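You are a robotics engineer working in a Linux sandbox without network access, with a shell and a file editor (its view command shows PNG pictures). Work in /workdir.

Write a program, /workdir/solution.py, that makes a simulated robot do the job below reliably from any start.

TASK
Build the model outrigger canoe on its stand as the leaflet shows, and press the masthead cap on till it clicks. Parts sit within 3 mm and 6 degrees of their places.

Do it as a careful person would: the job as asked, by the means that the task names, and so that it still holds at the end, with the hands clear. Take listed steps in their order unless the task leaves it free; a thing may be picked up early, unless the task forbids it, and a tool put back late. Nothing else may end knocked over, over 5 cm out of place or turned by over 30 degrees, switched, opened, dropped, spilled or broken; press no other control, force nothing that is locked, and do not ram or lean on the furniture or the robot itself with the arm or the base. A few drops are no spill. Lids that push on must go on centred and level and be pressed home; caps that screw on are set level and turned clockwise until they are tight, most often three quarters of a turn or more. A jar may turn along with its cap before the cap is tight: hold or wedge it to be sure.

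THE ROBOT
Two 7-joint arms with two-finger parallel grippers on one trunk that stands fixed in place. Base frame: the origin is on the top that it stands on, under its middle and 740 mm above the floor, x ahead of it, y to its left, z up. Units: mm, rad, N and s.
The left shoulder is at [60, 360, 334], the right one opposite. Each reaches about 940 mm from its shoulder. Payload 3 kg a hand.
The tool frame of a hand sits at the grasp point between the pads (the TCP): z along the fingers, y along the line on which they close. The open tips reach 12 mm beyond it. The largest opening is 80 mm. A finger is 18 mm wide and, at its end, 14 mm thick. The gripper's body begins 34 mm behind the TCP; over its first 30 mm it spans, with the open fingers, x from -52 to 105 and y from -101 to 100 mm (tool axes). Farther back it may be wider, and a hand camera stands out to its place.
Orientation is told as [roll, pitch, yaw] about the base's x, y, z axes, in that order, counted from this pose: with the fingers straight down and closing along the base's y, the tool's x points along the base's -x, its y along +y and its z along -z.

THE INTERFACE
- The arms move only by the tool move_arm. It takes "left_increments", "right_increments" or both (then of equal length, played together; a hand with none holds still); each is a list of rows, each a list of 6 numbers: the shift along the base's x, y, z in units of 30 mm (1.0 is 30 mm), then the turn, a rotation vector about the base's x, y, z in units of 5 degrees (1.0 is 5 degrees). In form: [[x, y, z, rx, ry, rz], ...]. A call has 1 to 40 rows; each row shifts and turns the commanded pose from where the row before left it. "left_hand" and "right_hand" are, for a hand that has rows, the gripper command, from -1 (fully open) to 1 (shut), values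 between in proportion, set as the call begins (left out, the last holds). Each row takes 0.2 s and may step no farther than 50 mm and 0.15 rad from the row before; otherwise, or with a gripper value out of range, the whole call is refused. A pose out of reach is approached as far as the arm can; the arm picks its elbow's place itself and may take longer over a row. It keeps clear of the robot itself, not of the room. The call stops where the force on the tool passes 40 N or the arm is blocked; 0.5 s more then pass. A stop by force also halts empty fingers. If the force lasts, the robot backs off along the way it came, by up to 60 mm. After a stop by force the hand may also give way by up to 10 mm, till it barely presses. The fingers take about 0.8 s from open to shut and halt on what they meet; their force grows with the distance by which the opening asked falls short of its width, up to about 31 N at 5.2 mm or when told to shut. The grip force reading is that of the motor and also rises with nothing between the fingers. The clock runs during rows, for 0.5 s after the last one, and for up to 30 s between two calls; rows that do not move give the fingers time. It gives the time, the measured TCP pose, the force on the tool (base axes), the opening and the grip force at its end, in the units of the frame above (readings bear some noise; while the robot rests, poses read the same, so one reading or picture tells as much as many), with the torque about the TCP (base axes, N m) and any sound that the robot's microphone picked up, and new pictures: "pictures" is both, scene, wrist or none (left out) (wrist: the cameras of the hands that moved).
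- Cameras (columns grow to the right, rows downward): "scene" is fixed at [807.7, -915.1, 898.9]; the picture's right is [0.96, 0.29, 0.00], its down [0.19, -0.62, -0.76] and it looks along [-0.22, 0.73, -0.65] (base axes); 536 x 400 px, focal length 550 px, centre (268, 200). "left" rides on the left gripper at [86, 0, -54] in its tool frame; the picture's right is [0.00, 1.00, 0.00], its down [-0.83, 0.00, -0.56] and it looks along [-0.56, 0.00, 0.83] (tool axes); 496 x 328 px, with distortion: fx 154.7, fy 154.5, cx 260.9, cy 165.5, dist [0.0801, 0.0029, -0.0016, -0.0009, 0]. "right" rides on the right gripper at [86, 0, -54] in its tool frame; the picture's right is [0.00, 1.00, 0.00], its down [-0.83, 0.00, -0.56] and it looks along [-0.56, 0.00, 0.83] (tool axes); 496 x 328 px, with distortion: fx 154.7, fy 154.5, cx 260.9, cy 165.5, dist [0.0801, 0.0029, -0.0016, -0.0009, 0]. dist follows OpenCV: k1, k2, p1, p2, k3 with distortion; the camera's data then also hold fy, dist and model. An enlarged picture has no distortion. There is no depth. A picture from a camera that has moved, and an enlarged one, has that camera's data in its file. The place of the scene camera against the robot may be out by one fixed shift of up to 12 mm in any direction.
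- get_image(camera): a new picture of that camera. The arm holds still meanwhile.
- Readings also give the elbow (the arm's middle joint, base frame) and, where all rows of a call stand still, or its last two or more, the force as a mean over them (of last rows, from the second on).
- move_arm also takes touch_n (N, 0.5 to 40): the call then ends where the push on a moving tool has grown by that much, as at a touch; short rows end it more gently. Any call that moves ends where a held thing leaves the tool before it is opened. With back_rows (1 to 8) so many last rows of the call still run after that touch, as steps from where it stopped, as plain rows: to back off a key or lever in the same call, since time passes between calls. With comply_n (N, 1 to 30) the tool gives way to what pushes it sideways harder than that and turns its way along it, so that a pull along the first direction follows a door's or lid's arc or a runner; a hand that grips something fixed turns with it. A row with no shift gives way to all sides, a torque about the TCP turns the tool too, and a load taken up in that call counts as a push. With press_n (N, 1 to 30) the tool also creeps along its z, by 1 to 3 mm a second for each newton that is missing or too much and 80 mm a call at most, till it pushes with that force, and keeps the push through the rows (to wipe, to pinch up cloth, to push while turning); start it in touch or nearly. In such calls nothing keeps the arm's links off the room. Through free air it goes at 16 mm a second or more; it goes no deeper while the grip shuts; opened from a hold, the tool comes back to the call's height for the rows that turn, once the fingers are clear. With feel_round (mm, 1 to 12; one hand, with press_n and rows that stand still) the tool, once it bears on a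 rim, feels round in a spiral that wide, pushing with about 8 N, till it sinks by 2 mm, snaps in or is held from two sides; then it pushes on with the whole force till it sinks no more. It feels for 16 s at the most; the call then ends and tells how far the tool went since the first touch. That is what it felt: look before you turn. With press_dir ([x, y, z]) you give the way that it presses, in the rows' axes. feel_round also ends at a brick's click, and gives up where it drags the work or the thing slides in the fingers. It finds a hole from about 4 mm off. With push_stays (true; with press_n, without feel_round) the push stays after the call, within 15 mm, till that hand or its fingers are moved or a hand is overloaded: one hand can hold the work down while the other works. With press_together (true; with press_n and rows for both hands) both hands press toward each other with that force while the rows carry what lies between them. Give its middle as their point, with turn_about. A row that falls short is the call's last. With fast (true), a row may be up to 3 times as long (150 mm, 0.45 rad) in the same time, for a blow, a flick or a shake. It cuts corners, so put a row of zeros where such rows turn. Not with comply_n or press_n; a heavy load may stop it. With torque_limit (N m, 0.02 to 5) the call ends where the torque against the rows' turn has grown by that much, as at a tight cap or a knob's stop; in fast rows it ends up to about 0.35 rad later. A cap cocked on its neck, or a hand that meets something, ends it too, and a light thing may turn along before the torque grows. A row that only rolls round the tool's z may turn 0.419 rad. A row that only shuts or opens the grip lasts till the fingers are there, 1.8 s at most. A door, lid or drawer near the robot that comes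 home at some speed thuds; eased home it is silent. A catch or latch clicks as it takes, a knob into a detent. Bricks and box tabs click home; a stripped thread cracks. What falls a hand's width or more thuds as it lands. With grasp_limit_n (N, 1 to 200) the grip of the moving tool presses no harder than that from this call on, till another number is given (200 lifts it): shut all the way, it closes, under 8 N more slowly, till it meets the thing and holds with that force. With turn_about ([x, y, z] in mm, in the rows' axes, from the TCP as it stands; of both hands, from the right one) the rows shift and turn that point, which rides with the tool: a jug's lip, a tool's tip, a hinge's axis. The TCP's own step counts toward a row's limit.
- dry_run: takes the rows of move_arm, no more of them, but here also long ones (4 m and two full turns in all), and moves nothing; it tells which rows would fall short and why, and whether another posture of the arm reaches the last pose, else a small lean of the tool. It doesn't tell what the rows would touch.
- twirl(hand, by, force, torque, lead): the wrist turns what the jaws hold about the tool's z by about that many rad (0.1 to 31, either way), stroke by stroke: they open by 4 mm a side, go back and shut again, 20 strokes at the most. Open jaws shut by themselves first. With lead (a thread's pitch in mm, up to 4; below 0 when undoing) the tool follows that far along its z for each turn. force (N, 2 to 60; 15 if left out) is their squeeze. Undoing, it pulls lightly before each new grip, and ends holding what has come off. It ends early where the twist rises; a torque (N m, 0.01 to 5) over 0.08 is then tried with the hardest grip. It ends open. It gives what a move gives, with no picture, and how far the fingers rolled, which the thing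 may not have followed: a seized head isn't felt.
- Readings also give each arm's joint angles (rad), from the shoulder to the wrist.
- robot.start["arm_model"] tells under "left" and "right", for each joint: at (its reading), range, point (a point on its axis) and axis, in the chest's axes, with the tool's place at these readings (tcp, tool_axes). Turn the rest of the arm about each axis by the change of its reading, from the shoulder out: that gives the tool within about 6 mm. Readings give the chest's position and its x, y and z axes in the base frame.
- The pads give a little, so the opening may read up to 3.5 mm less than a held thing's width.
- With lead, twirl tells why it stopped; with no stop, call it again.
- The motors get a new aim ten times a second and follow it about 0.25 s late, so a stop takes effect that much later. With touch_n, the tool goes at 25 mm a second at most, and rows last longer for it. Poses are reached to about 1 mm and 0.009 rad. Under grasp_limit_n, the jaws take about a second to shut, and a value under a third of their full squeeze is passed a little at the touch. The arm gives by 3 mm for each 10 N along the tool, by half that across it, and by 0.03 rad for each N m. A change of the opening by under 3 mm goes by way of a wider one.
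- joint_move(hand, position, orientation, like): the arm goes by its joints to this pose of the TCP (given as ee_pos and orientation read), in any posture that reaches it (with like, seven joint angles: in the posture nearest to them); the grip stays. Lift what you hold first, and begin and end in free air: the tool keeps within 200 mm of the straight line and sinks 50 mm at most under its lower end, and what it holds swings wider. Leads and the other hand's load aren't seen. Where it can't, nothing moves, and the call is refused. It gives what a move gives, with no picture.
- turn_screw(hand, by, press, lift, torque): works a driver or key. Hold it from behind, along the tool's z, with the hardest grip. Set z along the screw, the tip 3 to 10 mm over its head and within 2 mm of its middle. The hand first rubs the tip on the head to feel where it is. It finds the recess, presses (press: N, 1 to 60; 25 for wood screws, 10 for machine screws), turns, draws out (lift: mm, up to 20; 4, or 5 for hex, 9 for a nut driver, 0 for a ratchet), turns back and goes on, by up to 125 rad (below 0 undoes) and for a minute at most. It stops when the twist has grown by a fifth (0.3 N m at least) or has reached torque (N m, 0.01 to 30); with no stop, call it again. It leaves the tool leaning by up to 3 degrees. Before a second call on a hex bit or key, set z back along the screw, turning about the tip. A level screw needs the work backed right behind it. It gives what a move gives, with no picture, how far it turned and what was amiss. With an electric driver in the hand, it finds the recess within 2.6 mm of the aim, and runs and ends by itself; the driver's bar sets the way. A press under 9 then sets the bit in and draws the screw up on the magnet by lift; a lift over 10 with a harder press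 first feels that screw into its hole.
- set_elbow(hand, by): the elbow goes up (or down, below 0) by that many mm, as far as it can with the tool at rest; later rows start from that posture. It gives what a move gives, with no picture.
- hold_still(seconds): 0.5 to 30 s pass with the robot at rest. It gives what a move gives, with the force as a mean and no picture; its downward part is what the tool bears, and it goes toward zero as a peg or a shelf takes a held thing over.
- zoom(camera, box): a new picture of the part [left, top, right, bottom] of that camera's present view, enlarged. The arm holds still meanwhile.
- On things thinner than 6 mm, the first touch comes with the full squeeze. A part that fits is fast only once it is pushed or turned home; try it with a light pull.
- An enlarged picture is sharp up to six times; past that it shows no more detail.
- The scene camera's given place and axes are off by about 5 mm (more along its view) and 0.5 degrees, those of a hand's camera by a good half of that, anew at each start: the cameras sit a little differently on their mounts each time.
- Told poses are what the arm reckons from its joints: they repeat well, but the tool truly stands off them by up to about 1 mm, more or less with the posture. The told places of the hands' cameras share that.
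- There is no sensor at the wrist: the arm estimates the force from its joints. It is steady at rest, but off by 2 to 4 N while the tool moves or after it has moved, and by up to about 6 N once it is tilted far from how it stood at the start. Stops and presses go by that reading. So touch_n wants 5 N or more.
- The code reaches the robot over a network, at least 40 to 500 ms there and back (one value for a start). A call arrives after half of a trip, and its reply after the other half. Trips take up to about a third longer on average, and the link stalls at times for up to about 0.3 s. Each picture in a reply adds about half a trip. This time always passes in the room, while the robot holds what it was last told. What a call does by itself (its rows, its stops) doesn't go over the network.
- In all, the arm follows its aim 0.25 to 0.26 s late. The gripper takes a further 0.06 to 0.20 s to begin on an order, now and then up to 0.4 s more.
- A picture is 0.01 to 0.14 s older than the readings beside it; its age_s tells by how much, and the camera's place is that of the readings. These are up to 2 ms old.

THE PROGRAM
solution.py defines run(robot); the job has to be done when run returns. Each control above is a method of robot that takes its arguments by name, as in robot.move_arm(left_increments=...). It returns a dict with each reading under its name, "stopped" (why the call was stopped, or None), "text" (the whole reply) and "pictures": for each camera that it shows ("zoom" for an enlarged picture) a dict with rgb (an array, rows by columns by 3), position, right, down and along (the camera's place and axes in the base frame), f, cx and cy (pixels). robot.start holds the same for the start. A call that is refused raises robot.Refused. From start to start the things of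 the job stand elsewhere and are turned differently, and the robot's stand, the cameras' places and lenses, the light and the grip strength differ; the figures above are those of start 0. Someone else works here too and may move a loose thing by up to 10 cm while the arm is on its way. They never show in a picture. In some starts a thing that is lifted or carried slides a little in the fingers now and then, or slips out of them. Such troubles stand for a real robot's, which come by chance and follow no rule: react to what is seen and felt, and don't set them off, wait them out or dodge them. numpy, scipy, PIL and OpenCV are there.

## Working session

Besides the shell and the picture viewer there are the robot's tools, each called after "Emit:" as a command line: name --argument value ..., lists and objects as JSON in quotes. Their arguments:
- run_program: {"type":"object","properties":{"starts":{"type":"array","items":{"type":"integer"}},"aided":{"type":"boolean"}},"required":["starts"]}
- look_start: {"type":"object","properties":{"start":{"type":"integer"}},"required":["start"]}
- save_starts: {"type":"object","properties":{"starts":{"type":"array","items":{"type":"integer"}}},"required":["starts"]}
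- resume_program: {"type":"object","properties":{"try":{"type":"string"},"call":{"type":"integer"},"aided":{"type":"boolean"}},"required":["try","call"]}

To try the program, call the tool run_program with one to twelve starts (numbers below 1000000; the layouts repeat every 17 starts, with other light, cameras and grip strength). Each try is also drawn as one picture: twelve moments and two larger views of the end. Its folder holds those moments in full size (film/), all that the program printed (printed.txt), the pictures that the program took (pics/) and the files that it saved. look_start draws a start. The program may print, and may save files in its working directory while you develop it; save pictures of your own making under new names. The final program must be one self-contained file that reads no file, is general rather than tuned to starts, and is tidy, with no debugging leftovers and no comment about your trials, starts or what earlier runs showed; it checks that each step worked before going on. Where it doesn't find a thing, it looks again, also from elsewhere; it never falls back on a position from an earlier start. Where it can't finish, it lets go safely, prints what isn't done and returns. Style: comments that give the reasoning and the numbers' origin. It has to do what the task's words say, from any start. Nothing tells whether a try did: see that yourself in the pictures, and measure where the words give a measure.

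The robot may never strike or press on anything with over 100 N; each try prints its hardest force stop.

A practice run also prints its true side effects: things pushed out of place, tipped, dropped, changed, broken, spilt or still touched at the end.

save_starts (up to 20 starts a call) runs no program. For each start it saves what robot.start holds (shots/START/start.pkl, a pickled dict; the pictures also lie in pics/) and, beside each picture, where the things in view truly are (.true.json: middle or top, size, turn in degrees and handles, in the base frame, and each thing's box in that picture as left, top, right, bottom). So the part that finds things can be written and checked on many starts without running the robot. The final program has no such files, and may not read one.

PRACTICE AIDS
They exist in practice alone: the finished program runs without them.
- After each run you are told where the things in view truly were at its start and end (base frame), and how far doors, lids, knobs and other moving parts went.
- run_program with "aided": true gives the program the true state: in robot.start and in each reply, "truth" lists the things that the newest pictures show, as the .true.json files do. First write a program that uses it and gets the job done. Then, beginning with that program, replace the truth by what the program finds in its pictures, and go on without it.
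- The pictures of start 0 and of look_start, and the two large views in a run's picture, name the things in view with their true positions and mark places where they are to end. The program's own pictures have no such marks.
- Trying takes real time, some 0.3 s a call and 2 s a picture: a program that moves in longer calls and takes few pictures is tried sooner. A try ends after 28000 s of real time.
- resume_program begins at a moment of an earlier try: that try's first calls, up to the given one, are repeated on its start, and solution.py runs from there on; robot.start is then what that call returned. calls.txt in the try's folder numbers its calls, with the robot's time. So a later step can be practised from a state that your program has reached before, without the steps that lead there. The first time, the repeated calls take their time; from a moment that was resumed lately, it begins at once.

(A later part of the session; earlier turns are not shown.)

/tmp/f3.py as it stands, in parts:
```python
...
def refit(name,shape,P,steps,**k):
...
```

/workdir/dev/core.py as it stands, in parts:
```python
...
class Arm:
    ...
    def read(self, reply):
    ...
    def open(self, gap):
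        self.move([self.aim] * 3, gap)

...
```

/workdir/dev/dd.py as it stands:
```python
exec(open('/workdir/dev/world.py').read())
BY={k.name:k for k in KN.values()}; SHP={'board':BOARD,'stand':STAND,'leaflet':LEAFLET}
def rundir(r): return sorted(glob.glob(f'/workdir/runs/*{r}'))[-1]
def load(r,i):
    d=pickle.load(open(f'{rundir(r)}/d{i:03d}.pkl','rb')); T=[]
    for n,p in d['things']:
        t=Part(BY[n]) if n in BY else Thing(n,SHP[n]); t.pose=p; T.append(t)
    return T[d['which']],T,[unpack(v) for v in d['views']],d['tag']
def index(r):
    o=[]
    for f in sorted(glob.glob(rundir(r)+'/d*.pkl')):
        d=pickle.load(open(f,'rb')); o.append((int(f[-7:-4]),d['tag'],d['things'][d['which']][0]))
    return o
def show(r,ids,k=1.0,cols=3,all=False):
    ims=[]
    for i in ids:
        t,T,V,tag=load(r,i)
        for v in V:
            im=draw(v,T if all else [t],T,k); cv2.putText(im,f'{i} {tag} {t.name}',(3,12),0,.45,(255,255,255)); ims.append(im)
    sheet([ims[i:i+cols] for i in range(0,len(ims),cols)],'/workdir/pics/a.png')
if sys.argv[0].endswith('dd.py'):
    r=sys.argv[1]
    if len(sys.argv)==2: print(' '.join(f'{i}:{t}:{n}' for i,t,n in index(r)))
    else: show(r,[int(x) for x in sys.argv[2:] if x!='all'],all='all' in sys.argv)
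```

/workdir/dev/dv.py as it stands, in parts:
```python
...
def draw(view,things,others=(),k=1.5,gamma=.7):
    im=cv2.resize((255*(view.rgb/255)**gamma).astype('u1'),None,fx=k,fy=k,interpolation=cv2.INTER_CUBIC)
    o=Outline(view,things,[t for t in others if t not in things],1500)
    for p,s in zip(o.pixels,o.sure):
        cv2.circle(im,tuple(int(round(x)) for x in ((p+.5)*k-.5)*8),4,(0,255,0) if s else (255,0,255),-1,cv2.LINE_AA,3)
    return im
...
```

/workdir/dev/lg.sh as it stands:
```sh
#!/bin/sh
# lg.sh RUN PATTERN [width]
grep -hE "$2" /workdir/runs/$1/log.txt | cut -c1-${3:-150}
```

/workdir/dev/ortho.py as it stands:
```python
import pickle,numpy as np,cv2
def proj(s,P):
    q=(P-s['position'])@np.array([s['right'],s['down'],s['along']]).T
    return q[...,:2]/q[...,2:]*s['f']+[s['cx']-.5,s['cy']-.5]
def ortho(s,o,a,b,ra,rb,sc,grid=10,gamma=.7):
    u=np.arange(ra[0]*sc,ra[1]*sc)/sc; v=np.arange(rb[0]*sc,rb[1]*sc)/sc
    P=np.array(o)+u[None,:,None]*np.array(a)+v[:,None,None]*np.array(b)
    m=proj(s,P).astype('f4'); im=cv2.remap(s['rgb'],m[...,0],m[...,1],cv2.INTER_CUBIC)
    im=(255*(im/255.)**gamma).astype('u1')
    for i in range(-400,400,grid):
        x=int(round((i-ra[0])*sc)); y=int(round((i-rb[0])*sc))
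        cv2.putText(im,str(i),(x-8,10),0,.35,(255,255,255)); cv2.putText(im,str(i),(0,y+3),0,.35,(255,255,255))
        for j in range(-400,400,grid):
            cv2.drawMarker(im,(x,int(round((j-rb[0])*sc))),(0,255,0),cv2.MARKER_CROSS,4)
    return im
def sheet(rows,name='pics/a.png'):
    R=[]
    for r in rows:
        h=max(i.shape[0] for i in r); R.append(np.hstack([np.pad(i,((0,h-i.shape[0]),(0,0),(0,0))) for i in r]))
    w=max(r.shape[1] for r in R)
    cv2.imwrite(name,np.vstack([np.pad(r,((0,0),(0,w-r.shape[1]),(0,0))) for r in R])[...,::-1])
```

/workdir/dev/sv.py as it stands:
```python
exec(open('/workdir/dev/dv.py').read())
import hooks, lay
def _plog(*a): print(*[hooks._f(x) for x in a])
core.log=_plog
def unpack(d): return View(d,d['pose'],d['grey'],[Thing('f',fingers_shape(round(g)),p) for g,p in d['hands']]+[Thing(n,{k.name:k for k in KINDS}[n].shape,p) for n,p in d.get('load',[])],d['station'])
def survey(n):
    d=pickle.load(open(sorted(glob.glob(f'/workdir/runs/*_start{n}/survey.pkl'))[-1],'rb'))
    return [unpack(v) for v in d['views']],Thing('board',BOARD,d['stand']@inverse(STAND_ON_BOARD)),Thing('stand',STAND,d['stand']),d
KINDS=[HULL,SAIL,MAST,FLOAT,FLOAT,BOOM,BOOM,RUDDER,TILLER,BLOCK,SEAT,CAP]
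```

```bash
cd /workdir && sed -n '/===== mast [0-9]/,$p' runs/014_start2/log.txt | grep -v guess | cut -c1-170
```

```text
===== mast 997.90
inspect mast 0.96 (625.2 192.0 92.2) (-0.00 -0.00 1.00) (0.12 -0.15 -0.13)
   # 80 inspect
plan left mast cost 0.10 grip (0.00 0.00 132.0) 9.20 25.20 25.20 [-60.13 (0.19 0.02 -0.00)] [-89.71 (0.28 0.14 0.00)] high 230.39 tries 1 1
ready 0.95 122 (0.34 0.05 0.11 0.12 0.08 0.02)
   # 81 ready
  eased (0.32 -0.15 -0.51) (-0.06 -0.03 -0.02) (-0.23 -0.25 0.33)
gripped 8.10 9.20 (-0.29 0.20 0.41 -0.17 -0.03 -0.14) (0.20 0.80 2.30)
in hand 1 0.95 131 (0.19 -0.21 -0.09 0.23 0.05 -0.01) (0.84 0.72 0.39) 8.10
   # 82 hand
in hand 1 0.97 170 (0.21 -0.05 -0.18 -0.07 -0.05 -0.01) (0.84 0.73 0.37) 8.10
   # 83 hand
model 0.85 654 (0.46 0.45 0.02 -0.02 0.10 -0.53)
seated mast block 0.84 692 (-0.06 -0.25 -0.24 0.13 -0.37 0.32) (0.15 0.10 0.22 0.53 0.38 0.18)
   # 84 mate
in hand 1 0.96 171 (0.22 0.00 -0.14 -0.05 -0.09 -0.01) (0.84 0.73 0.37) 8.10
   # 85 hand
  eased (0.36 -0.38 -0.51) (0.04 -0.08 -0.12) (-0.86 0.09 0.84)
down (0.15 0.15 -0.71) (0.20 2.40 6.30)
in hand 1 0.96 132 (0.19 0.00 0.03 0.01 0.68 -0.00) (0.84 0.76 0.99) 8.10
   # 86 hand
proud (-0.72) [1.92 0.60]
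placed mast 0.96 (0.01 -0.05 0.00 0.11 0.67 0.00) [0.05 0.68]
   # 87 placed
===== sail 1086.70
inspect sail 0.95 (436.5 102.8 115.1) (-0.04 -0.08 1.00) (1.77 -5.40 88.9)
   # 88 inspect
plan left sail cost 1.38 grip (-5.00 2.75 15.0) 22.50 38.50 38.50 [-90.99 (2.28 4.59 -0.00)] [-90.26 (-0.06 -0.18 -0.00)] high 330.36 tries 2 2
ready 0.97 152 (0.25 -0.28 -0.29 0.00 -0.01 0.04)
   # 89 ready
  eased (0.31 0.05 0.39) (-0.14 -0.07 -0.23) (-2.06 -0.63 -0.72)
gripped 21.80 22.50 (-0.11 0.62 -0.38 -0.14 -0.07 -0.23) (2.10 0.40 1.50)
in hand 1 0.93 341 (0.42 -0.49 -0.55 -0.11 -1.13 -0.07) (0.29 0.23 0.48) 21.80
   # 90 hand
in hand 1 0.90 316 (-0.00 -0.02 0.03 -0.03 0.06 0.02) (0.31 0.27 0.50) 21.80
   # 91 hand
model 0.85 334 (-0.32 -0.01 0.10 0.00 -0.10 0.28)
seated mast 0.96 180 (-0.01 -0.01 0.11 -0.01 0.07 0.00) (0.20 0.19 0.28 0.08 0.13 0.10)
   # 92 mate
in hand 1 0.88 308 (-0.01 0.01 -0.01 0.03 -0.06 -0.03) (0.31 0.27 0.49) 21.80
   # 93 hand
  eased (0.47 -0.07 0.07) (0.56 -0.02 -0.05) (-1.79 0.16 -1.28)
down (1.04 -0.15 -1.13) (0.30 1.60 7.70)
in hand 1 0.88 272 (0.02 0.00 -0.02 0.01 0.00 -0.03) (0.36 0.33 0.58) 21.80
   # 94 hand
proud (-1.12) [1.46 0.46]
seated mast 0.62 26 (0.00 0.02 0.00 -1.06 -0.01 0.00) (0.20 0.20 0.30 0.43 0.92 0.10)
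placed sail 0.88 (0.19 0.70 -0.04 -2.63 -2.47 -1.29) [0.72 3.83]
   # 95 placed
===== cap 1166.90
inspect cap 0.95 (542.0 216.0 19.7) (0.01 -0.02 1.00) (1.40 -0.69 76.1)
   # 96 inspect
plan left cap cost 0.31 grip (-1.50 0.00 15.5) 15.00 31.00 31.00 [-73.92 (0.11 1.45 -0.00)] [-89.98 (1.10 -0.22 -0.00)] high 257.90 tries 1 12
ready 0.95 94 (-0.41 0.13 0.77 0.19 -0.12 0.11)
   # 97 ready
  eased (0.35 -0.04 0.25) (0.21 0.06 -0.01) (-1.13 0.83 -0.22)
gripped 13.70 15.00 (-0.20 0.21 -0.25 0.21 0.06 -0.01) (0.70 1.60 2.80)
in hand 1 0.91 52 (0.21 -0.27 -1.06 0.03 0.69 0.02) (0.56 0.35 1.99) 13.30
   # 98 hand
in hand 1 0.91 53 (0.27 -0.03 -0.20 0.01 -0.01 -0.00) (0.53 0.34 1.95) 13.30
   # 99 hand
model 0.48 425 (-0.99 0.43 -0.16 -0.02 0.00 0.33)
seated mast 0.93 96 (-0.05 0.02 0.18 -1.47 -3.25 -0.00) (0.20 0.20 0.27 0.08 0.20 0.10)
   # 100 mate
in hand 1 0.92 54 (0.11 0.01 -0.08 0.00 -0.24 -0.00) (0.52 0.34 1.92) 13.30
   # 101 hand
  eased (-0.45 0.33 -0.59) (0.17 0.34 0.44) (0.47 0.78 0.73)
down (1.01 0.59 -0.52) (-1.40 0.70 8.20)
in hand 1 0.91 52 (0.12 -0.01 -0.07 -0.02 -0.03 0.00) (0.53 0.35 1.95) 13.30
   # 102 hand
proud (-0.53) [1.33 0.20]
   ! 1242.70  heard': 'snap'
cap (1.01 0.19 -1.62) (-1.70 1.50 10.0)
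cap (0.81 0.39 -1.72) (-1.20 1.70 10.7)
cap (0.71 0.29 -1.72) (-0.40 1.90 12.5)
cap (0.71 -0.11 -1.82) (-0.20 1.70 16.0)
cap (0.71 -0.41 -1.92) (-0.30 3.00 17.6)
cap (1.11 -0.41 -2.12) (-1.20 2.30 20.8)
cap (0.71 -0.61 -2.22) (-1.50 1.40 22.5)
cap (2.11 -1.11 -2.32) (-1.50 0.50 24.6)
cap (1.81 -1.61 -2.52) (-1.60 0.10 26.1)
cap (1.51 -1.81 -2.62) (-1.70 -0.40 29.2)
cap (1.61 -1.41 -2.72) (-1.60 0.30 30.7)
in hand 1 0.86 32 (-0.37 0.04 -0.65 0.01 0.26 -0.00) (0.87 0.50 2.12) 13.70
in hand 4 0.92 60 (0.17 0.03 -0.96 0.02 1.75 0.00) (0.80 0.49 3.84) 13.70
in hand 9 0.92 61 (0.13 0.03 -0.94 0.03 1.99 0.00) (1.04 0.64 4.78) 13.70
   # 103 hand
capped (-1.01 -1.59 -1.70 -2.06 0.56 179.5)
placed cap 0.95 (0.92 0.37 -0.09 0.57 -0.14 -0.61) [1.05 0.59]
   # 104 placed
```

```bash
cd /workdir && for r in 014_start5 014_start0; do sed -n '/===== cap/,$p' runs/$r/log.txt | grep -E "down|!|^cap|proud|placed|seated" | cut -c1-170 | head -22; echo; done; cat dev/world.py
```

```text
seated mast 0.94 142 (0.05 -0.02 0.04 1.32 2.99 -0.00) (0.20 0.20 0.26 0.10 0.13 0.10)
down (1.14 0.77 -0.16) (-0.30 -1.80 5.40)
proud (-2.52) [2.55 0.50]
   ! 1478.20  heard': 'snap'
cap (1.64 1.27 -1.16) (-0.30 -1.50 7.40)
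cap (1.74 0.87 -1.16) (-0.60 -1.70 9.30)
cap (1.64 1.07 -1.26) (-0.20 -1.70 10.7)
cap (1.64 1.27 -1.56) (-0.20 -1.90 12.1)
cap (2.34 1.07 -3.06) (-0.50 -2.10 13.7)
cap (2.14 0.87 -3.36) (-0.50 -2.00 14.9)
cap (2.54 0.57 -3.86) (-0.20 -2.40 17.7)
cap (2.74 1.07 -3.96) (-0.60 -2.10 19.8)
cap (3.14 0.57 -4.66) (-0.70 -2.20 20.5)
cap (2.74 0.97 -4.86) (-0.30 -2.30 23.3)
cap (3.34 0.87 -4.96) (-0.60 -2.30 25.1)
cap (3.64 1.07 -5.06) (-0.80 -2.30 27.1)
capped (1.67 -3.90 -2.05 -0.13 0.49 -29.5)
placed cap 0.95 (-0.45 -2.15 -0.63 1.16 0.11 0.05) [2.11 1.17]
   # 104 placed

TROUBLE no grip on the cap suited its place, so it was laid down anew
seated mast 0.74 81 (-0.01 -0.01 0.10 1.02 -0.43 -0.00) (0.20 0.20 0.24 0.13 0.16 0.10)
   ! 1207.00  heard': 'snap'
down (0.65 -0.88 -0.91) (1.20 -0.90 4.70)
proud (-1.67) [2.21 5.17]
cap (0.15 -1.48 -1.11) (2.20 -0.70 8.10)
cap (0.35 -0.78 -1.61) (1.70 -1.70 10.8)
cap (0.95 -1.98 -2.71) (1.90 -0.90 12.5)
cap (1.05 -2.18 -3.01) (1.60 -0.80 15.8)
cap (0.75 -1.98 -3.21) (0.90 -2.00 19.5)
cap (0.65 -1.88 -3.41) (0.60 -1.90 22.3)
cap (0.75 -2.48 -3.71) (0.40 -2.40 28.4)
cap (0.65 -2.78 -3.81) (0.30 -2.20 31.1)
capped (-2.28 -1.07 -1.87 -1.12 -2.98 -29.9)
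   ! 1222.40  heard': 'pop'
placed cap 0.74 (-0.12 -0.46 0.21 -0.83 -1.41 -0.05) [0.64 1.64]
   # 106 placed

exec(open('/workdir/dev/sv.py').read())
KN={'hull':HULL,'float':FLOAT,'boom':BOOM,'block':BLOCK,'seat':SEAT,'rudder':RUDDER,'tiller':TILLER,'mast':MAST,'sail':SAIL,'cap':CAP}
class FakeRobot:
    def __init__(s,n): s.start=pickle.load(open(f'/workdir/shots/{n}/start.pkl','rb'))
def arms(n):
    A=[Arm(FakeRobot(n),s) for s in('left','right')]
    for a in A: a.aim=a.tool=a.parking; a.joints=a.chain.follow(np.array([-.09,-.7,-.1,2.61,-.07,1.23,-.14]),a.parking)
    return A
def world(n):
    T=lay.truths(n); B=[t for t in T if t['name']=='canoe work board'][0]['centre']
    board=Thing('board',BOARD,upright((B[0],B[1],0))); stand=Thing('stand',STAND,board.pose@STAND_ON_BOARD)
    L=[t for t in T if 'leaflet' in t['name']]; L=L[0] if L else dict(centre=[B[0]-296,B[1],0],yaw=90)
    leaf=Thing('leaflet',LEAFLET,upright((*L['centre'][:2],0),L['yaw']-90)@pose((96,0,0)))
    parts=[]; rel=Relief([board,stand])
    for t in T:
        k=KN.get(t['name'].split()[-1])
        if k in (None,SAIL,MAST,RUDDER,TILLER,BOOM): continue
        p=Part(k); R=turn(t['yaw']*Z)@(turn(t['tilt']*X) if t['tilt']>60 else np.eye(3))
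        p.pose=pose(t['centre']-R@k.shape.middle,R)
        if 10<t['tilt']<60: p.pose=bedded(k.shape,p.pose,rel)
        else: p.pose=shifted(p.pose,-rel.room(np.vstack([p.corners,apply(p.pose,k.shape.skin(400)[0])]),0)*Z)
        parts.append(p)
    for k in (SAIL,MAST,RUDDER,TILLER,BOOM):
        for h in k.homes: p=Part(k); p.pose=board.pose@h; parts.append(p)
    return [board,stand,leaf],parts
S=lambda x,z,yaw=0,y=0: upright((x,y,z),yaw)
ORDER=[(HULL,[S(0,0)]),(FLOAT,[S(0,0,0,80),S(0,0,0,-80)]),(BOOM,[S(60,44,90),S(-60,44,90)]),(SEAT,[S(-99,44)]),(BLOCK,[S(8,44)]),(RUDDER,[S(-153,44)]),(TILLER,[S(-153,64)]),(MAST,[S(8,44)]),(SAIL,[S(8,179)]),(CAP,[S(8,196)])]
```

View /workdir/runs/014_start5/film.png

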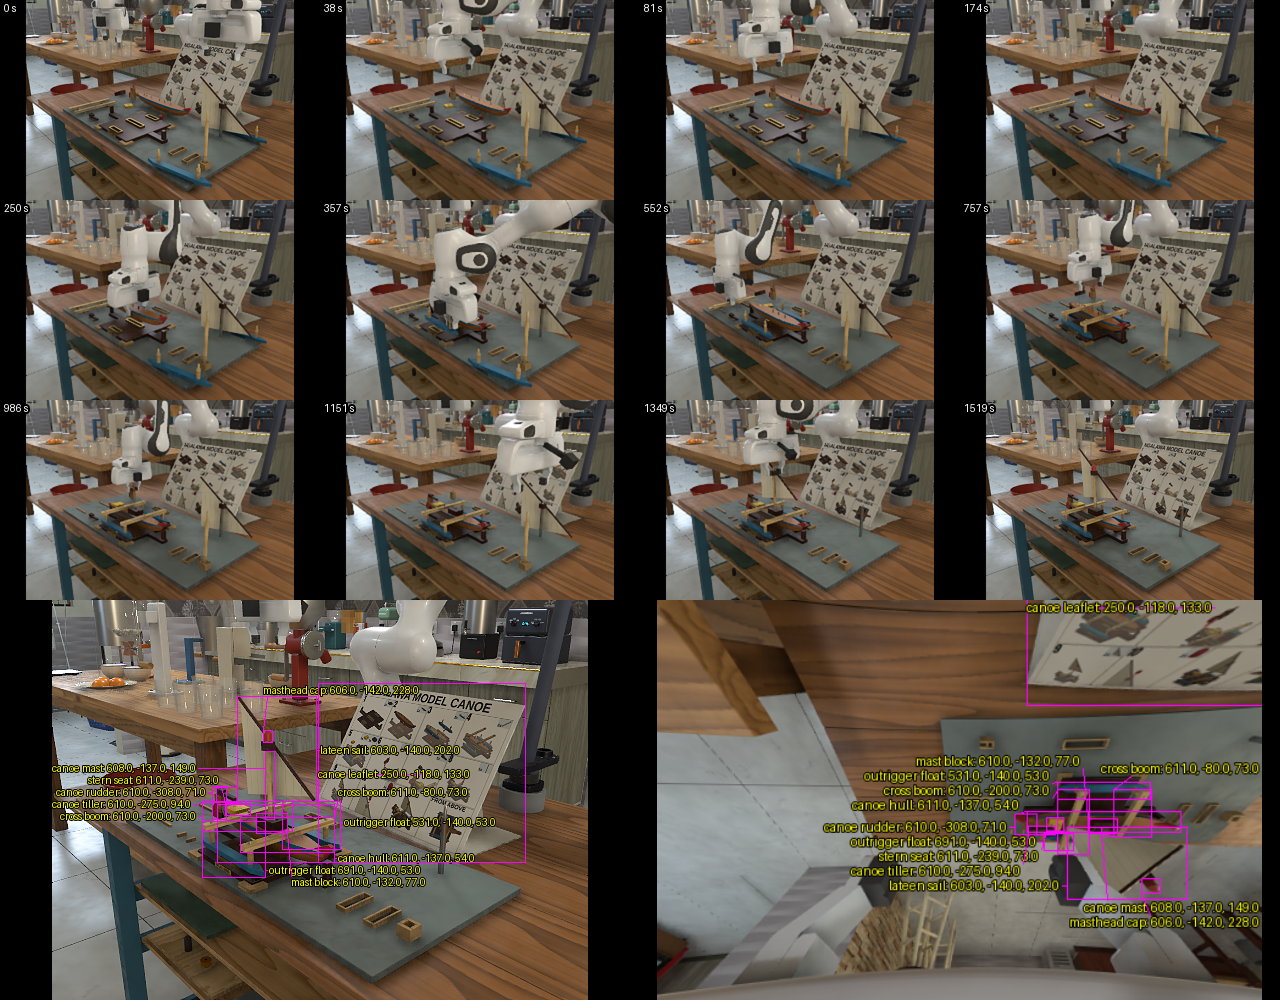

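```bash
cd /workdir && for r in 014_start0 014_start2 014_start5; do dev/lg.sh $r '^placed|TROUBLE' 120; done; dev/lg.sh 014_start5 '^proud|^down' 80 | paste - - | cut -c1-150; cat runs/014_start5/printed.txt | head -20
```

```text
placed hull 0.90 (0.48 -0.06 -0.67 0.15 -0.31 0.02) [0.94 0.35]
placed float 0.96 (0.03 -0.09 0.23 -0.92 0.29 -0.12) [0.61 0.97]
placed float 0.97 (0.25 -0.04 0.47 0.06 -0.00 0.11) [0.54 0.12]
placed boom 0.96 (-0.42 0.25 -0.31 0.40 0.19 -0.15) [0.61 0.47]
placed boom 0.97 (0.40 0.57 0.51 -0.67 0.21 -0.27) [0.82 0.76]
TROUBLE the fingers met something on their way to the seat
placed seat 0.97 (0.02 0.71 -0.50 -0.37 -0.33 -0.74) [0.84 0.89]
placed mast block 0.95 (-0.22 -0.44 -1.17 -0.31 -0.55 0.07) [1.28 0.64]
placed rudder 0.77 (-0.63 -1.04 -1.50 -1.18 -3.59 -0.26) [1.37 3.79]
placed tiller 0.82 (1.31 -0.02 0.87 0.16 0.50 -0.59) [1.64 0.79]
placed mast 0.94 (-0.01 0.09 0.01 0.31 -0.73 0.00) [0.09 0.79]
placed sail 0.81 (1.48 2.48 0.67 -3.28 -4.59 2.47) [2.97 6.16]
TROUBLE no grip on the cap suited its place, so it was laid down anew
placed cap 0.74 (-0.12 -0.46 0.21 -0.83 -1.41 -0.05) [0.64 1.64]
placed hull 0.95 (0.26 -0.08 -0.30 -0.09 -0.22 0.15) [0.50 0.28]
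placed float 0.87 (0.10 0.06 0.69 1.42 -0.04 -0.05) [1.04 1.42]
placed float 0.96 (-0.24 -0.12 0.09 -0.90 0.26 -0.00) [0.69 0.93]
TROUBLE the left arm did not arrive: 17 mm short
TROUBLE the left arm did not arrive: 13 mm short
placed boom 0.97 (-0.03 0.29 0.32 -0.40 0.06 -0.37) [0.41 0.54]
placed boom 0.97 (0.06 -0.49 0.08 0.41 0.21 0.05) [0.47 0.46]
TROUBLE no grip on the seat suited its place, so it was laid down anew
placed seat 0.98 (0.33 -1.02 -0.26 -0.21 -0.19 0.18) [1.12 0.33]
TROUBLE the mast block is no longer where it was
placed mast block 0.94 (0.16 -0.31 -0.38 -0.05 0.01 0.42) [0.52 0.43]
placed rudder 0.87 (-0.44 -0.11 -0.60 0.06 -0.51 -0.34) [0.66 0.62]
placed tiller 0.78 (1.49 -0.39 0.57 -0.03 1.50 -0.33) [1.72 1.54]
placed mast 0.96 (0.01 -0.05 0.00 0.11 0.67 0.00) [0.05 0.68]
placed sail 0.88 (0.19 0.70 -0.04 -2.63 -2.47 -1.29) [0.72 3.83]
placed cap 0.95 (0.92 0.37 -0.09 0.57 -0.14 -0.61) [1.05 0.59]
placed hull 0.95 (0.07 -0.06 -0.41 -0.14 -0.27 0.17) [0.49 0.35]
placed float 0.95 (-0.30 -0.27 0.15 -0.91 0.26 -0.02) [0.85 0.94]
placed float 0.96 (-0.28 -0.38 0.25 -0.04 0.11 0.13) [0.58 0.17]
placed boom 0.97 (-0.06 -0.42 0.16 0.43 0.08 -0.03) [0.42 0.43]
placed boom 0.97 (0.41 0.44 0.15 -0.41 0.03 -0.36) [0.59 0.55]
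placed seat 0.94 (0.13 0.66 0.06 -0.23 0.52 0.26) [0.65 0.62]
placed mast block 0.97 (0.09 -0.27 -0.57 -0.58 -0.47 0.29) [0.69 0.80]
placed rudder 0.86 (-0.37 -0.35 -0.41 -0.00 -0.23 0.34) [0.57 0.41]
placed tiller 0.76 (1.21 0.30 0.51 0.10 0.92 -0.21) [1.42 0.95]
placed mast 0.91 (-0.01 0.13 0.00 0.11 -0.58 0.00) [0.13 0.59]
placed sail 0.89 (-0.01 0.58 -0.04 -2.62 -2.06 -1.21) [0.58 3.54]
placed cap 0.95 (-0.45 -2.15 -0.63 1.16 0.11 0.05) [2.11 1.17]
down (-0.39 -0.12 -0.04) (-1.80 -2.30 4.50)	proud (-0.50 0.35) [0.35 0.71]
down (0.60 -0.13 -0.52) (-2.60 2.40 4.40)	proud (0.83 0.14) [1.06 1.02]
down (-0.35 0.20 0.49) (-4.50 2.00 8.10)	proud (0.71 0.65) [0.91 0.26]
down (0.17 -0.36 -0.32) (-2.00 -0.90 7.50)	proud (-0.72 0.53) [0.40 0.46]
down (0.22 0.36 4.78) (-0.10 -0.70 4.10)	proud (9.09 0.41) [4.82 3.11]
down (0.36 0.62 -0.12) (-0.70 -0.20 6.20)	proud (0.08 0.06) [0.76 0.04]
down (0.64 0.26 0.23) (-3.40 -0.30 8.40)	proud (-0.03 0.18) [0.75 0.71]
down (0.16 0.18 -0.54) (-1.70 -3.20 5.10)	proud (-0.59 -0.41) [0.63 0.46]
down (0.03 0.25 -0.67) (-2.90 -1.90 5.90)	proud (-0.64 -0.62) [0.72 0.28]
down (-0.11 0.25 -1.44) (-0.50 0.50 4.50)	proud (-2.07 -2.52) [2.46 4.33]
down (0.49 -0.77 0.21) (-3.00 -0.10 6.50)	proud (0.29) [0.92 0.45]
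down (0.99 0.32 26.4) (-2.10 -0.40 2.20)	proud (26.4) [26.43 0.23]
down (0.54 -0.15 -0.84) (-2.20 1.10 5.10)	proud (-0.78) [1.09 0.48]
down (1.14 0.77 -0.16) (-0.30 -1.80 5.40)	proud (-2.52) [2.55 0.50]
```

```bash
cd /workdir && python3 dev/dd.py 014_start5 | tr ' ' '\n' | grep -E 'tiller|rudder' | tr '\n' ' '; cat dev/refit.py; cat /tmp/f3.py | head -60; cat /tmp/s.py; cat dev/sv.py
```

```text
61:inspect:rudder 62:ready:rudder 63:hand:rudder 64:hand:rudder 66:hand:rudder 67:hand:rudder 68:placed:rudder 69:inspect:tiller 70:ready:tiller 71:hand:tiller 72:hand:tiller 73:mate:rudder 74:hand:tiller 75:hand:tiller 76:placed:tiller exec(open('/workdir/dev/dd.py').read().split("if sys.argv[0]")[0])
def soft(things,views,others,w=1.0):
    tot=0;n=0
    for v in views:
        o=Outline(v,things,[t for t in others if t not in things],900)
        if len(o.points)<5: continue
        off,wo=o.crossings(5)
        s=(np.minimum(wo/0.4,1)*np.exp(-.5*(off/w)**2)).max(1)
        k=np.where(o.sure,1,.3); tot+=(s*k).sum(); n+=k.sum()
    return tot/n
def descend(P,steps,score,rounds=3):
    best=score(P); print('start',best)
    for r in range(rounds):
        for k,st in steps.items():
            st=st/(1.6**r)
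            for d in (st,-st):
                moved=False
                while True:
                    Q=dict(P); Q[k]=P[k]+d; s=score(Q)
                    if s>best+1e-4: best=s;P=Q;moved=True
                    else: break
                if moved: break
        print(r,round(best,3),{k:round(v,2) for k,v in P.items()},flush=True)
    return P
exec(open('/workdir/dev/refit.py').read())
core.log=lambda *a:None
for n in ('smooth','paints','likeness'): setattr(View,n,functools.lru_cache(None)(getattr(View,n).__wrapped__))
RUNS=['013_start10','014_start0','014_start2','014_start5']
def gather(name,tags=('inspect','ready','placed','hand')):
    out=[]
    for r in RUNS:
        nh=0
        for i,tag,n in index(r):
            if n==name and tag in tags:
                if tag=='hand':
                    nh+=1
                    if nh>1: continue
                t,T,V,_=load(r,i)
                if Fit([t],V,T,slack(t.shape,1)).score>.7: out.append((t,T,V,tag))
    return out
def refit(name,shape,P,steps,**k):
    sets=gather(name,**k); print('==',name,len(sets))
    def score(P):
        sh=shape(P); s=0
        for t,T,V,tag in sets:
            t.shape=sh; p=t.pose; f=Fit.__new__(Fit); f.polish=lambda r,f=f:Fit.polish(f,r) if r==4 else None
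            f.__init__([t],V,T,slack(sh,1),search=False); s+=soft([t],V,T,1.0); t.pose=p
        return s/len(sets)
    return descend(P,steps,score,2)
if __name__=='__main__':
  if sys.argv[1]=='a':
    refit('seat',lambda P:Shape([(YELLOW,box(32,34,(0,9)))],bore(P['d'],-9,(0,9))+bore(P['d'],9,(0,9)),P['r']),dict(r=.4,d=6.2),dict(r=.25,d=.2))
    refit('mast block',lambda P:Shape([(DARK,box(48,32,(0,18)))],bore(P['d'],-16,(0,18))+bore(P['D'],0,(0,18))+bore(P['d'],16,(0,18)),P['r']),dict(r=.4,d=6.2,D=10.8),dict(r=.25,d=.2,D=.2))
    refit('boom',lambda P:Shape([(PINE,box(188,14,(0,9)))],[m for x in(-80,0,80) for m in bore(P['d'],x,(0,9))],P['r']),dict(r=.4,d=6.2),dict(r=.25,d=.2),tags=('ready','hand'))
    refit('cap',lambda P:Shape([(RED,lathe([(15,0),(15,P['h']),(P['t'],P['H'])],sides=32))],bore(P['d'],0,(0,)),P['r']),dict(r=.4,d=8,h=13,t=6,H=18),dict(r=.25,d=.2,h=.3,t=.5))
  else:
    refit('tiller',lambda P:Shape([(DARK,box(P['L'],13,(0,P['H']))),(DARK,box((11,48),P['w'],(P['a'],P['b']),P['c']))],mortise(P['m'],(0,P['H'])),P['r']),dict(r=.4,L=22,H=13,w=8,a=0,b=8,c=1.2,m=7),dict(r=.25,m=.2,c=.4,w=.3,a=.4,b=.4,H=.3,L=.3))
    def rud(P):
        pin=np.vstack([box(6,6,(-11.8,0)),box(4.4,4.4,(-13,-11.8))]); ten=np.vstack([box(P['t'],P['t'],(20,P['th'])),box(P['tt'],P['tt'],(P['th'],38))])
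        blade=plate([(P['x0'],0),(P['x0'],-33),(-36,-33),(-36,P['z1']),(-18,P['z2'])],(-P['w'],P['w']))
        return Shape([(TEAK,box((-18,6),12,(0,20))),(TEAK,pin),(TEAK,ten),(RED,blade)],(),P['r'])
    refit('rudder',rud,dict(r=.4,t=6,th=34.5,tt=1.2,x0=-9.6,z1=-14,z2=3.7,w=3),dict(r=.3,w=.2,t=.2,th=.5,tt=.5,x0=.5,z1=.7,z2=.7))
exec(open('/workdir/dev/refit.py').read())
ims=[]
for r,i in [a.split(':') for a in sys.argv[1:]]:
    t,T,V,tag=load(r,int(i)); f=Fit([t],V,T,slack(t.shape,.7)); print(r,i,f.score,f.change)
    ims+=[draw(v,[t],T,1.0) for v in V]
sheet([ims[i:i+3] for i in range(0,len(ims),3)],'/workdir/pics/a.png')
exec(open('/workdir/dev/dv.py').read())
import hooks, lay
def _plog(*a): print(*[hooks._f(x) for x in a])
core.log=_plog
def unpack(d): return View(d,d['pose'],d['grey'],[Thing('f',fingers_shape(round(g)),p) for g,p in d['hands']]+[Thing(n,{k.name:k for k in KINDS}[n].shape,p) for n,p in d.get('load',[])],d['station'])
def survey(n):
    d=pickle.load(open(sorted(glob.glob(f'/workdir/runs/*_start{n}/survey.pkl'))[-1],'rb'))
    return [unpack(v) for v in d['views']],Thing('board',BOARD,d['stand']@inverse(STAND_ON_BOARD)),Thing('stand',STAND,d['stand']),d
KINDS=[HULL,SAIL,MAST,FLOAT,FLOAT,BOOM,BOOM,RUDDER,TILLER,BLOCK,SEAT,CAP]
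```

```bash
cd /workdir && cat > /tmp/a.py <<'E'
exec(open('/workdir/dev/refit.py').read())
ims=[]
for r,i in [('014_start5',76),('014_start5',75),('014_start5',73)]:
    t,T,V,tag=load(r,i)
    v=V[0]; ims+=[[np.ascontiguousarray(draw(v,[],T,1.0)),draw(v,[x for x in T if x.name in('tiller','rudder')],T,1.0)]]
sheet([[a for a,b in ims],[b for a,b in ims]],'/workdir/pics/a.png')
E
python3 /tmp/a.py
```

```text
Traceback (most recent call last):
  File "/tmp/a.py", line 5, in <module>
    v=V[0]; ims+=[[np.ascontiguousarray(draw(v,[],T,1.0)),draw(v,[x for x in T if x.name in('tiller','rudder')],T,1.0)]]
                                        ~~~~^^^^^^^^^^^^
  File "<string>", line 8, in draw
  File "/workdir/dev/core.py", line 677, in __init__
    a, b, outward, paint, mouth = (np.concatenate(column) for column in zip(*found))
    ^^^^^^^^^^^^^^^^^^^^^^^^^^^
ValueError: not enough values to unpack (expected 5, got 0)
```

View /workdir/pics/a.png

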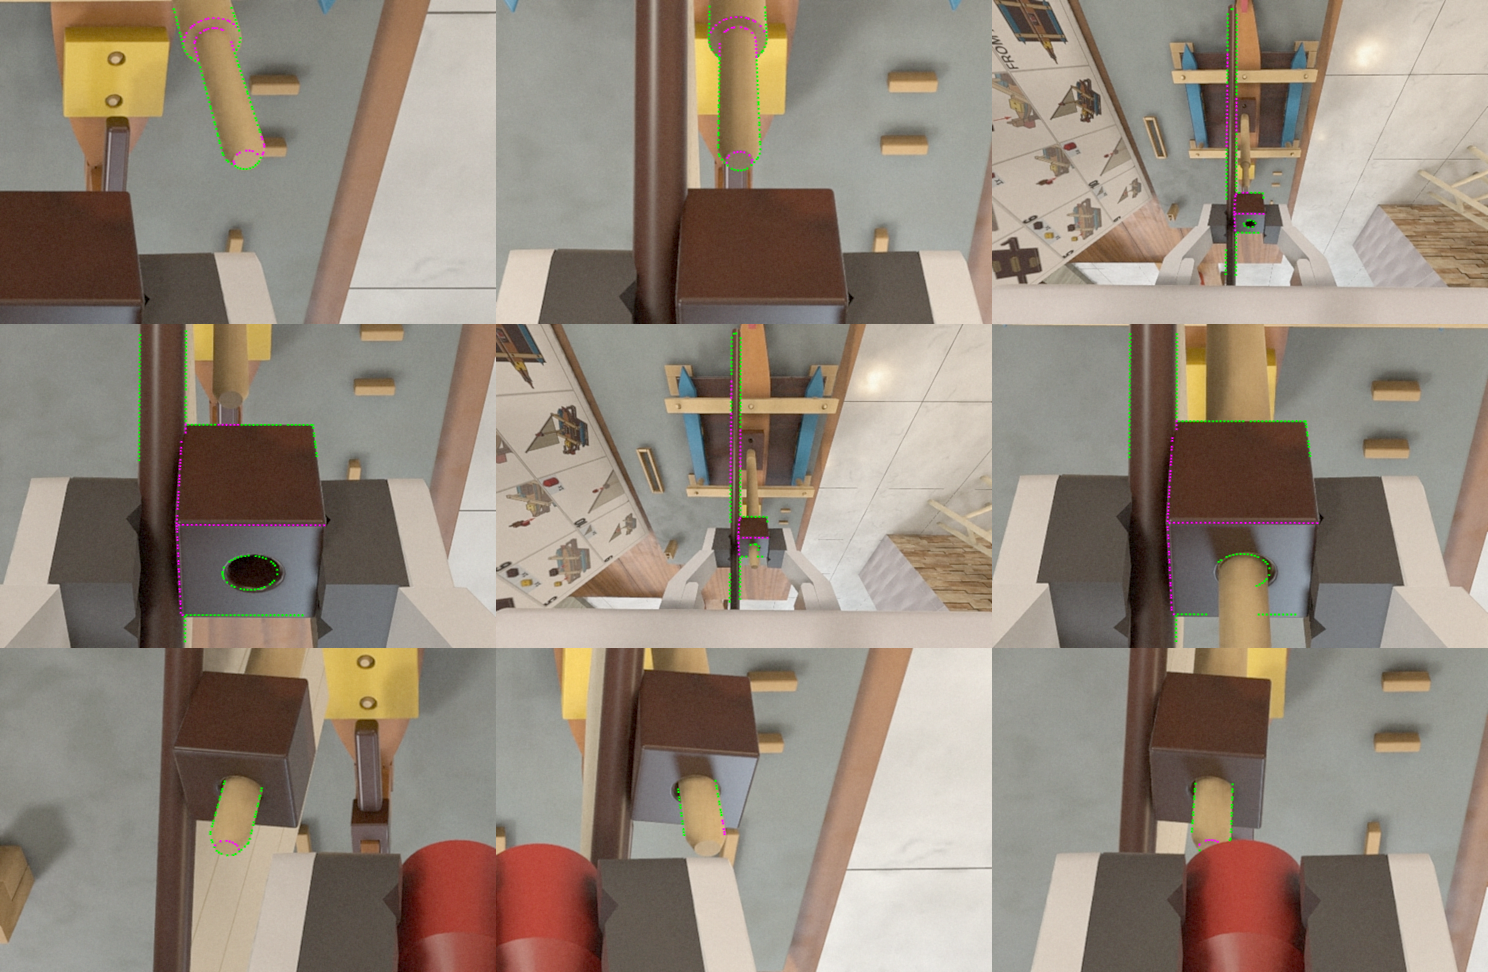

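```bash
cd /workdir && sed -i 's/np.ascontiguousarray(draw(v,\[\],T,1.0))/v.rgb.copy()/' /tmp/a.py && python3 /tmp/a.py && cat dev/dv.py
```

```text
import sys; sys.path.insert(0,'/workdir/dev')
from core import *
import core, pickle, time, json, glob
from ortho import sheet
np.set_printoptions(suppress=True,precision=2,linewidth=170)
def draw(view,things,others=(),k=1.5,gamma=.7):
    im=cv2.resize((255*(view.rgb/255)**gamma).astype('u1'),None,fx=k,fy=k,interpolation=cv2.INTER_CUBIC)
    o=Outline(view,things,[t for t in others if t not in things],1500)
    for p,s in zip(o.pixels,o.sure):
        cv2.circle(im,tuple(int(round(x)) for x in ((p+.5)*k-.5)*8),4,(0,255,0) if s else (255,0,255),-1,cv2.LINE_AA,3)
    return im
def yaw(p,a): return pose(p,turn(Z*a))
```

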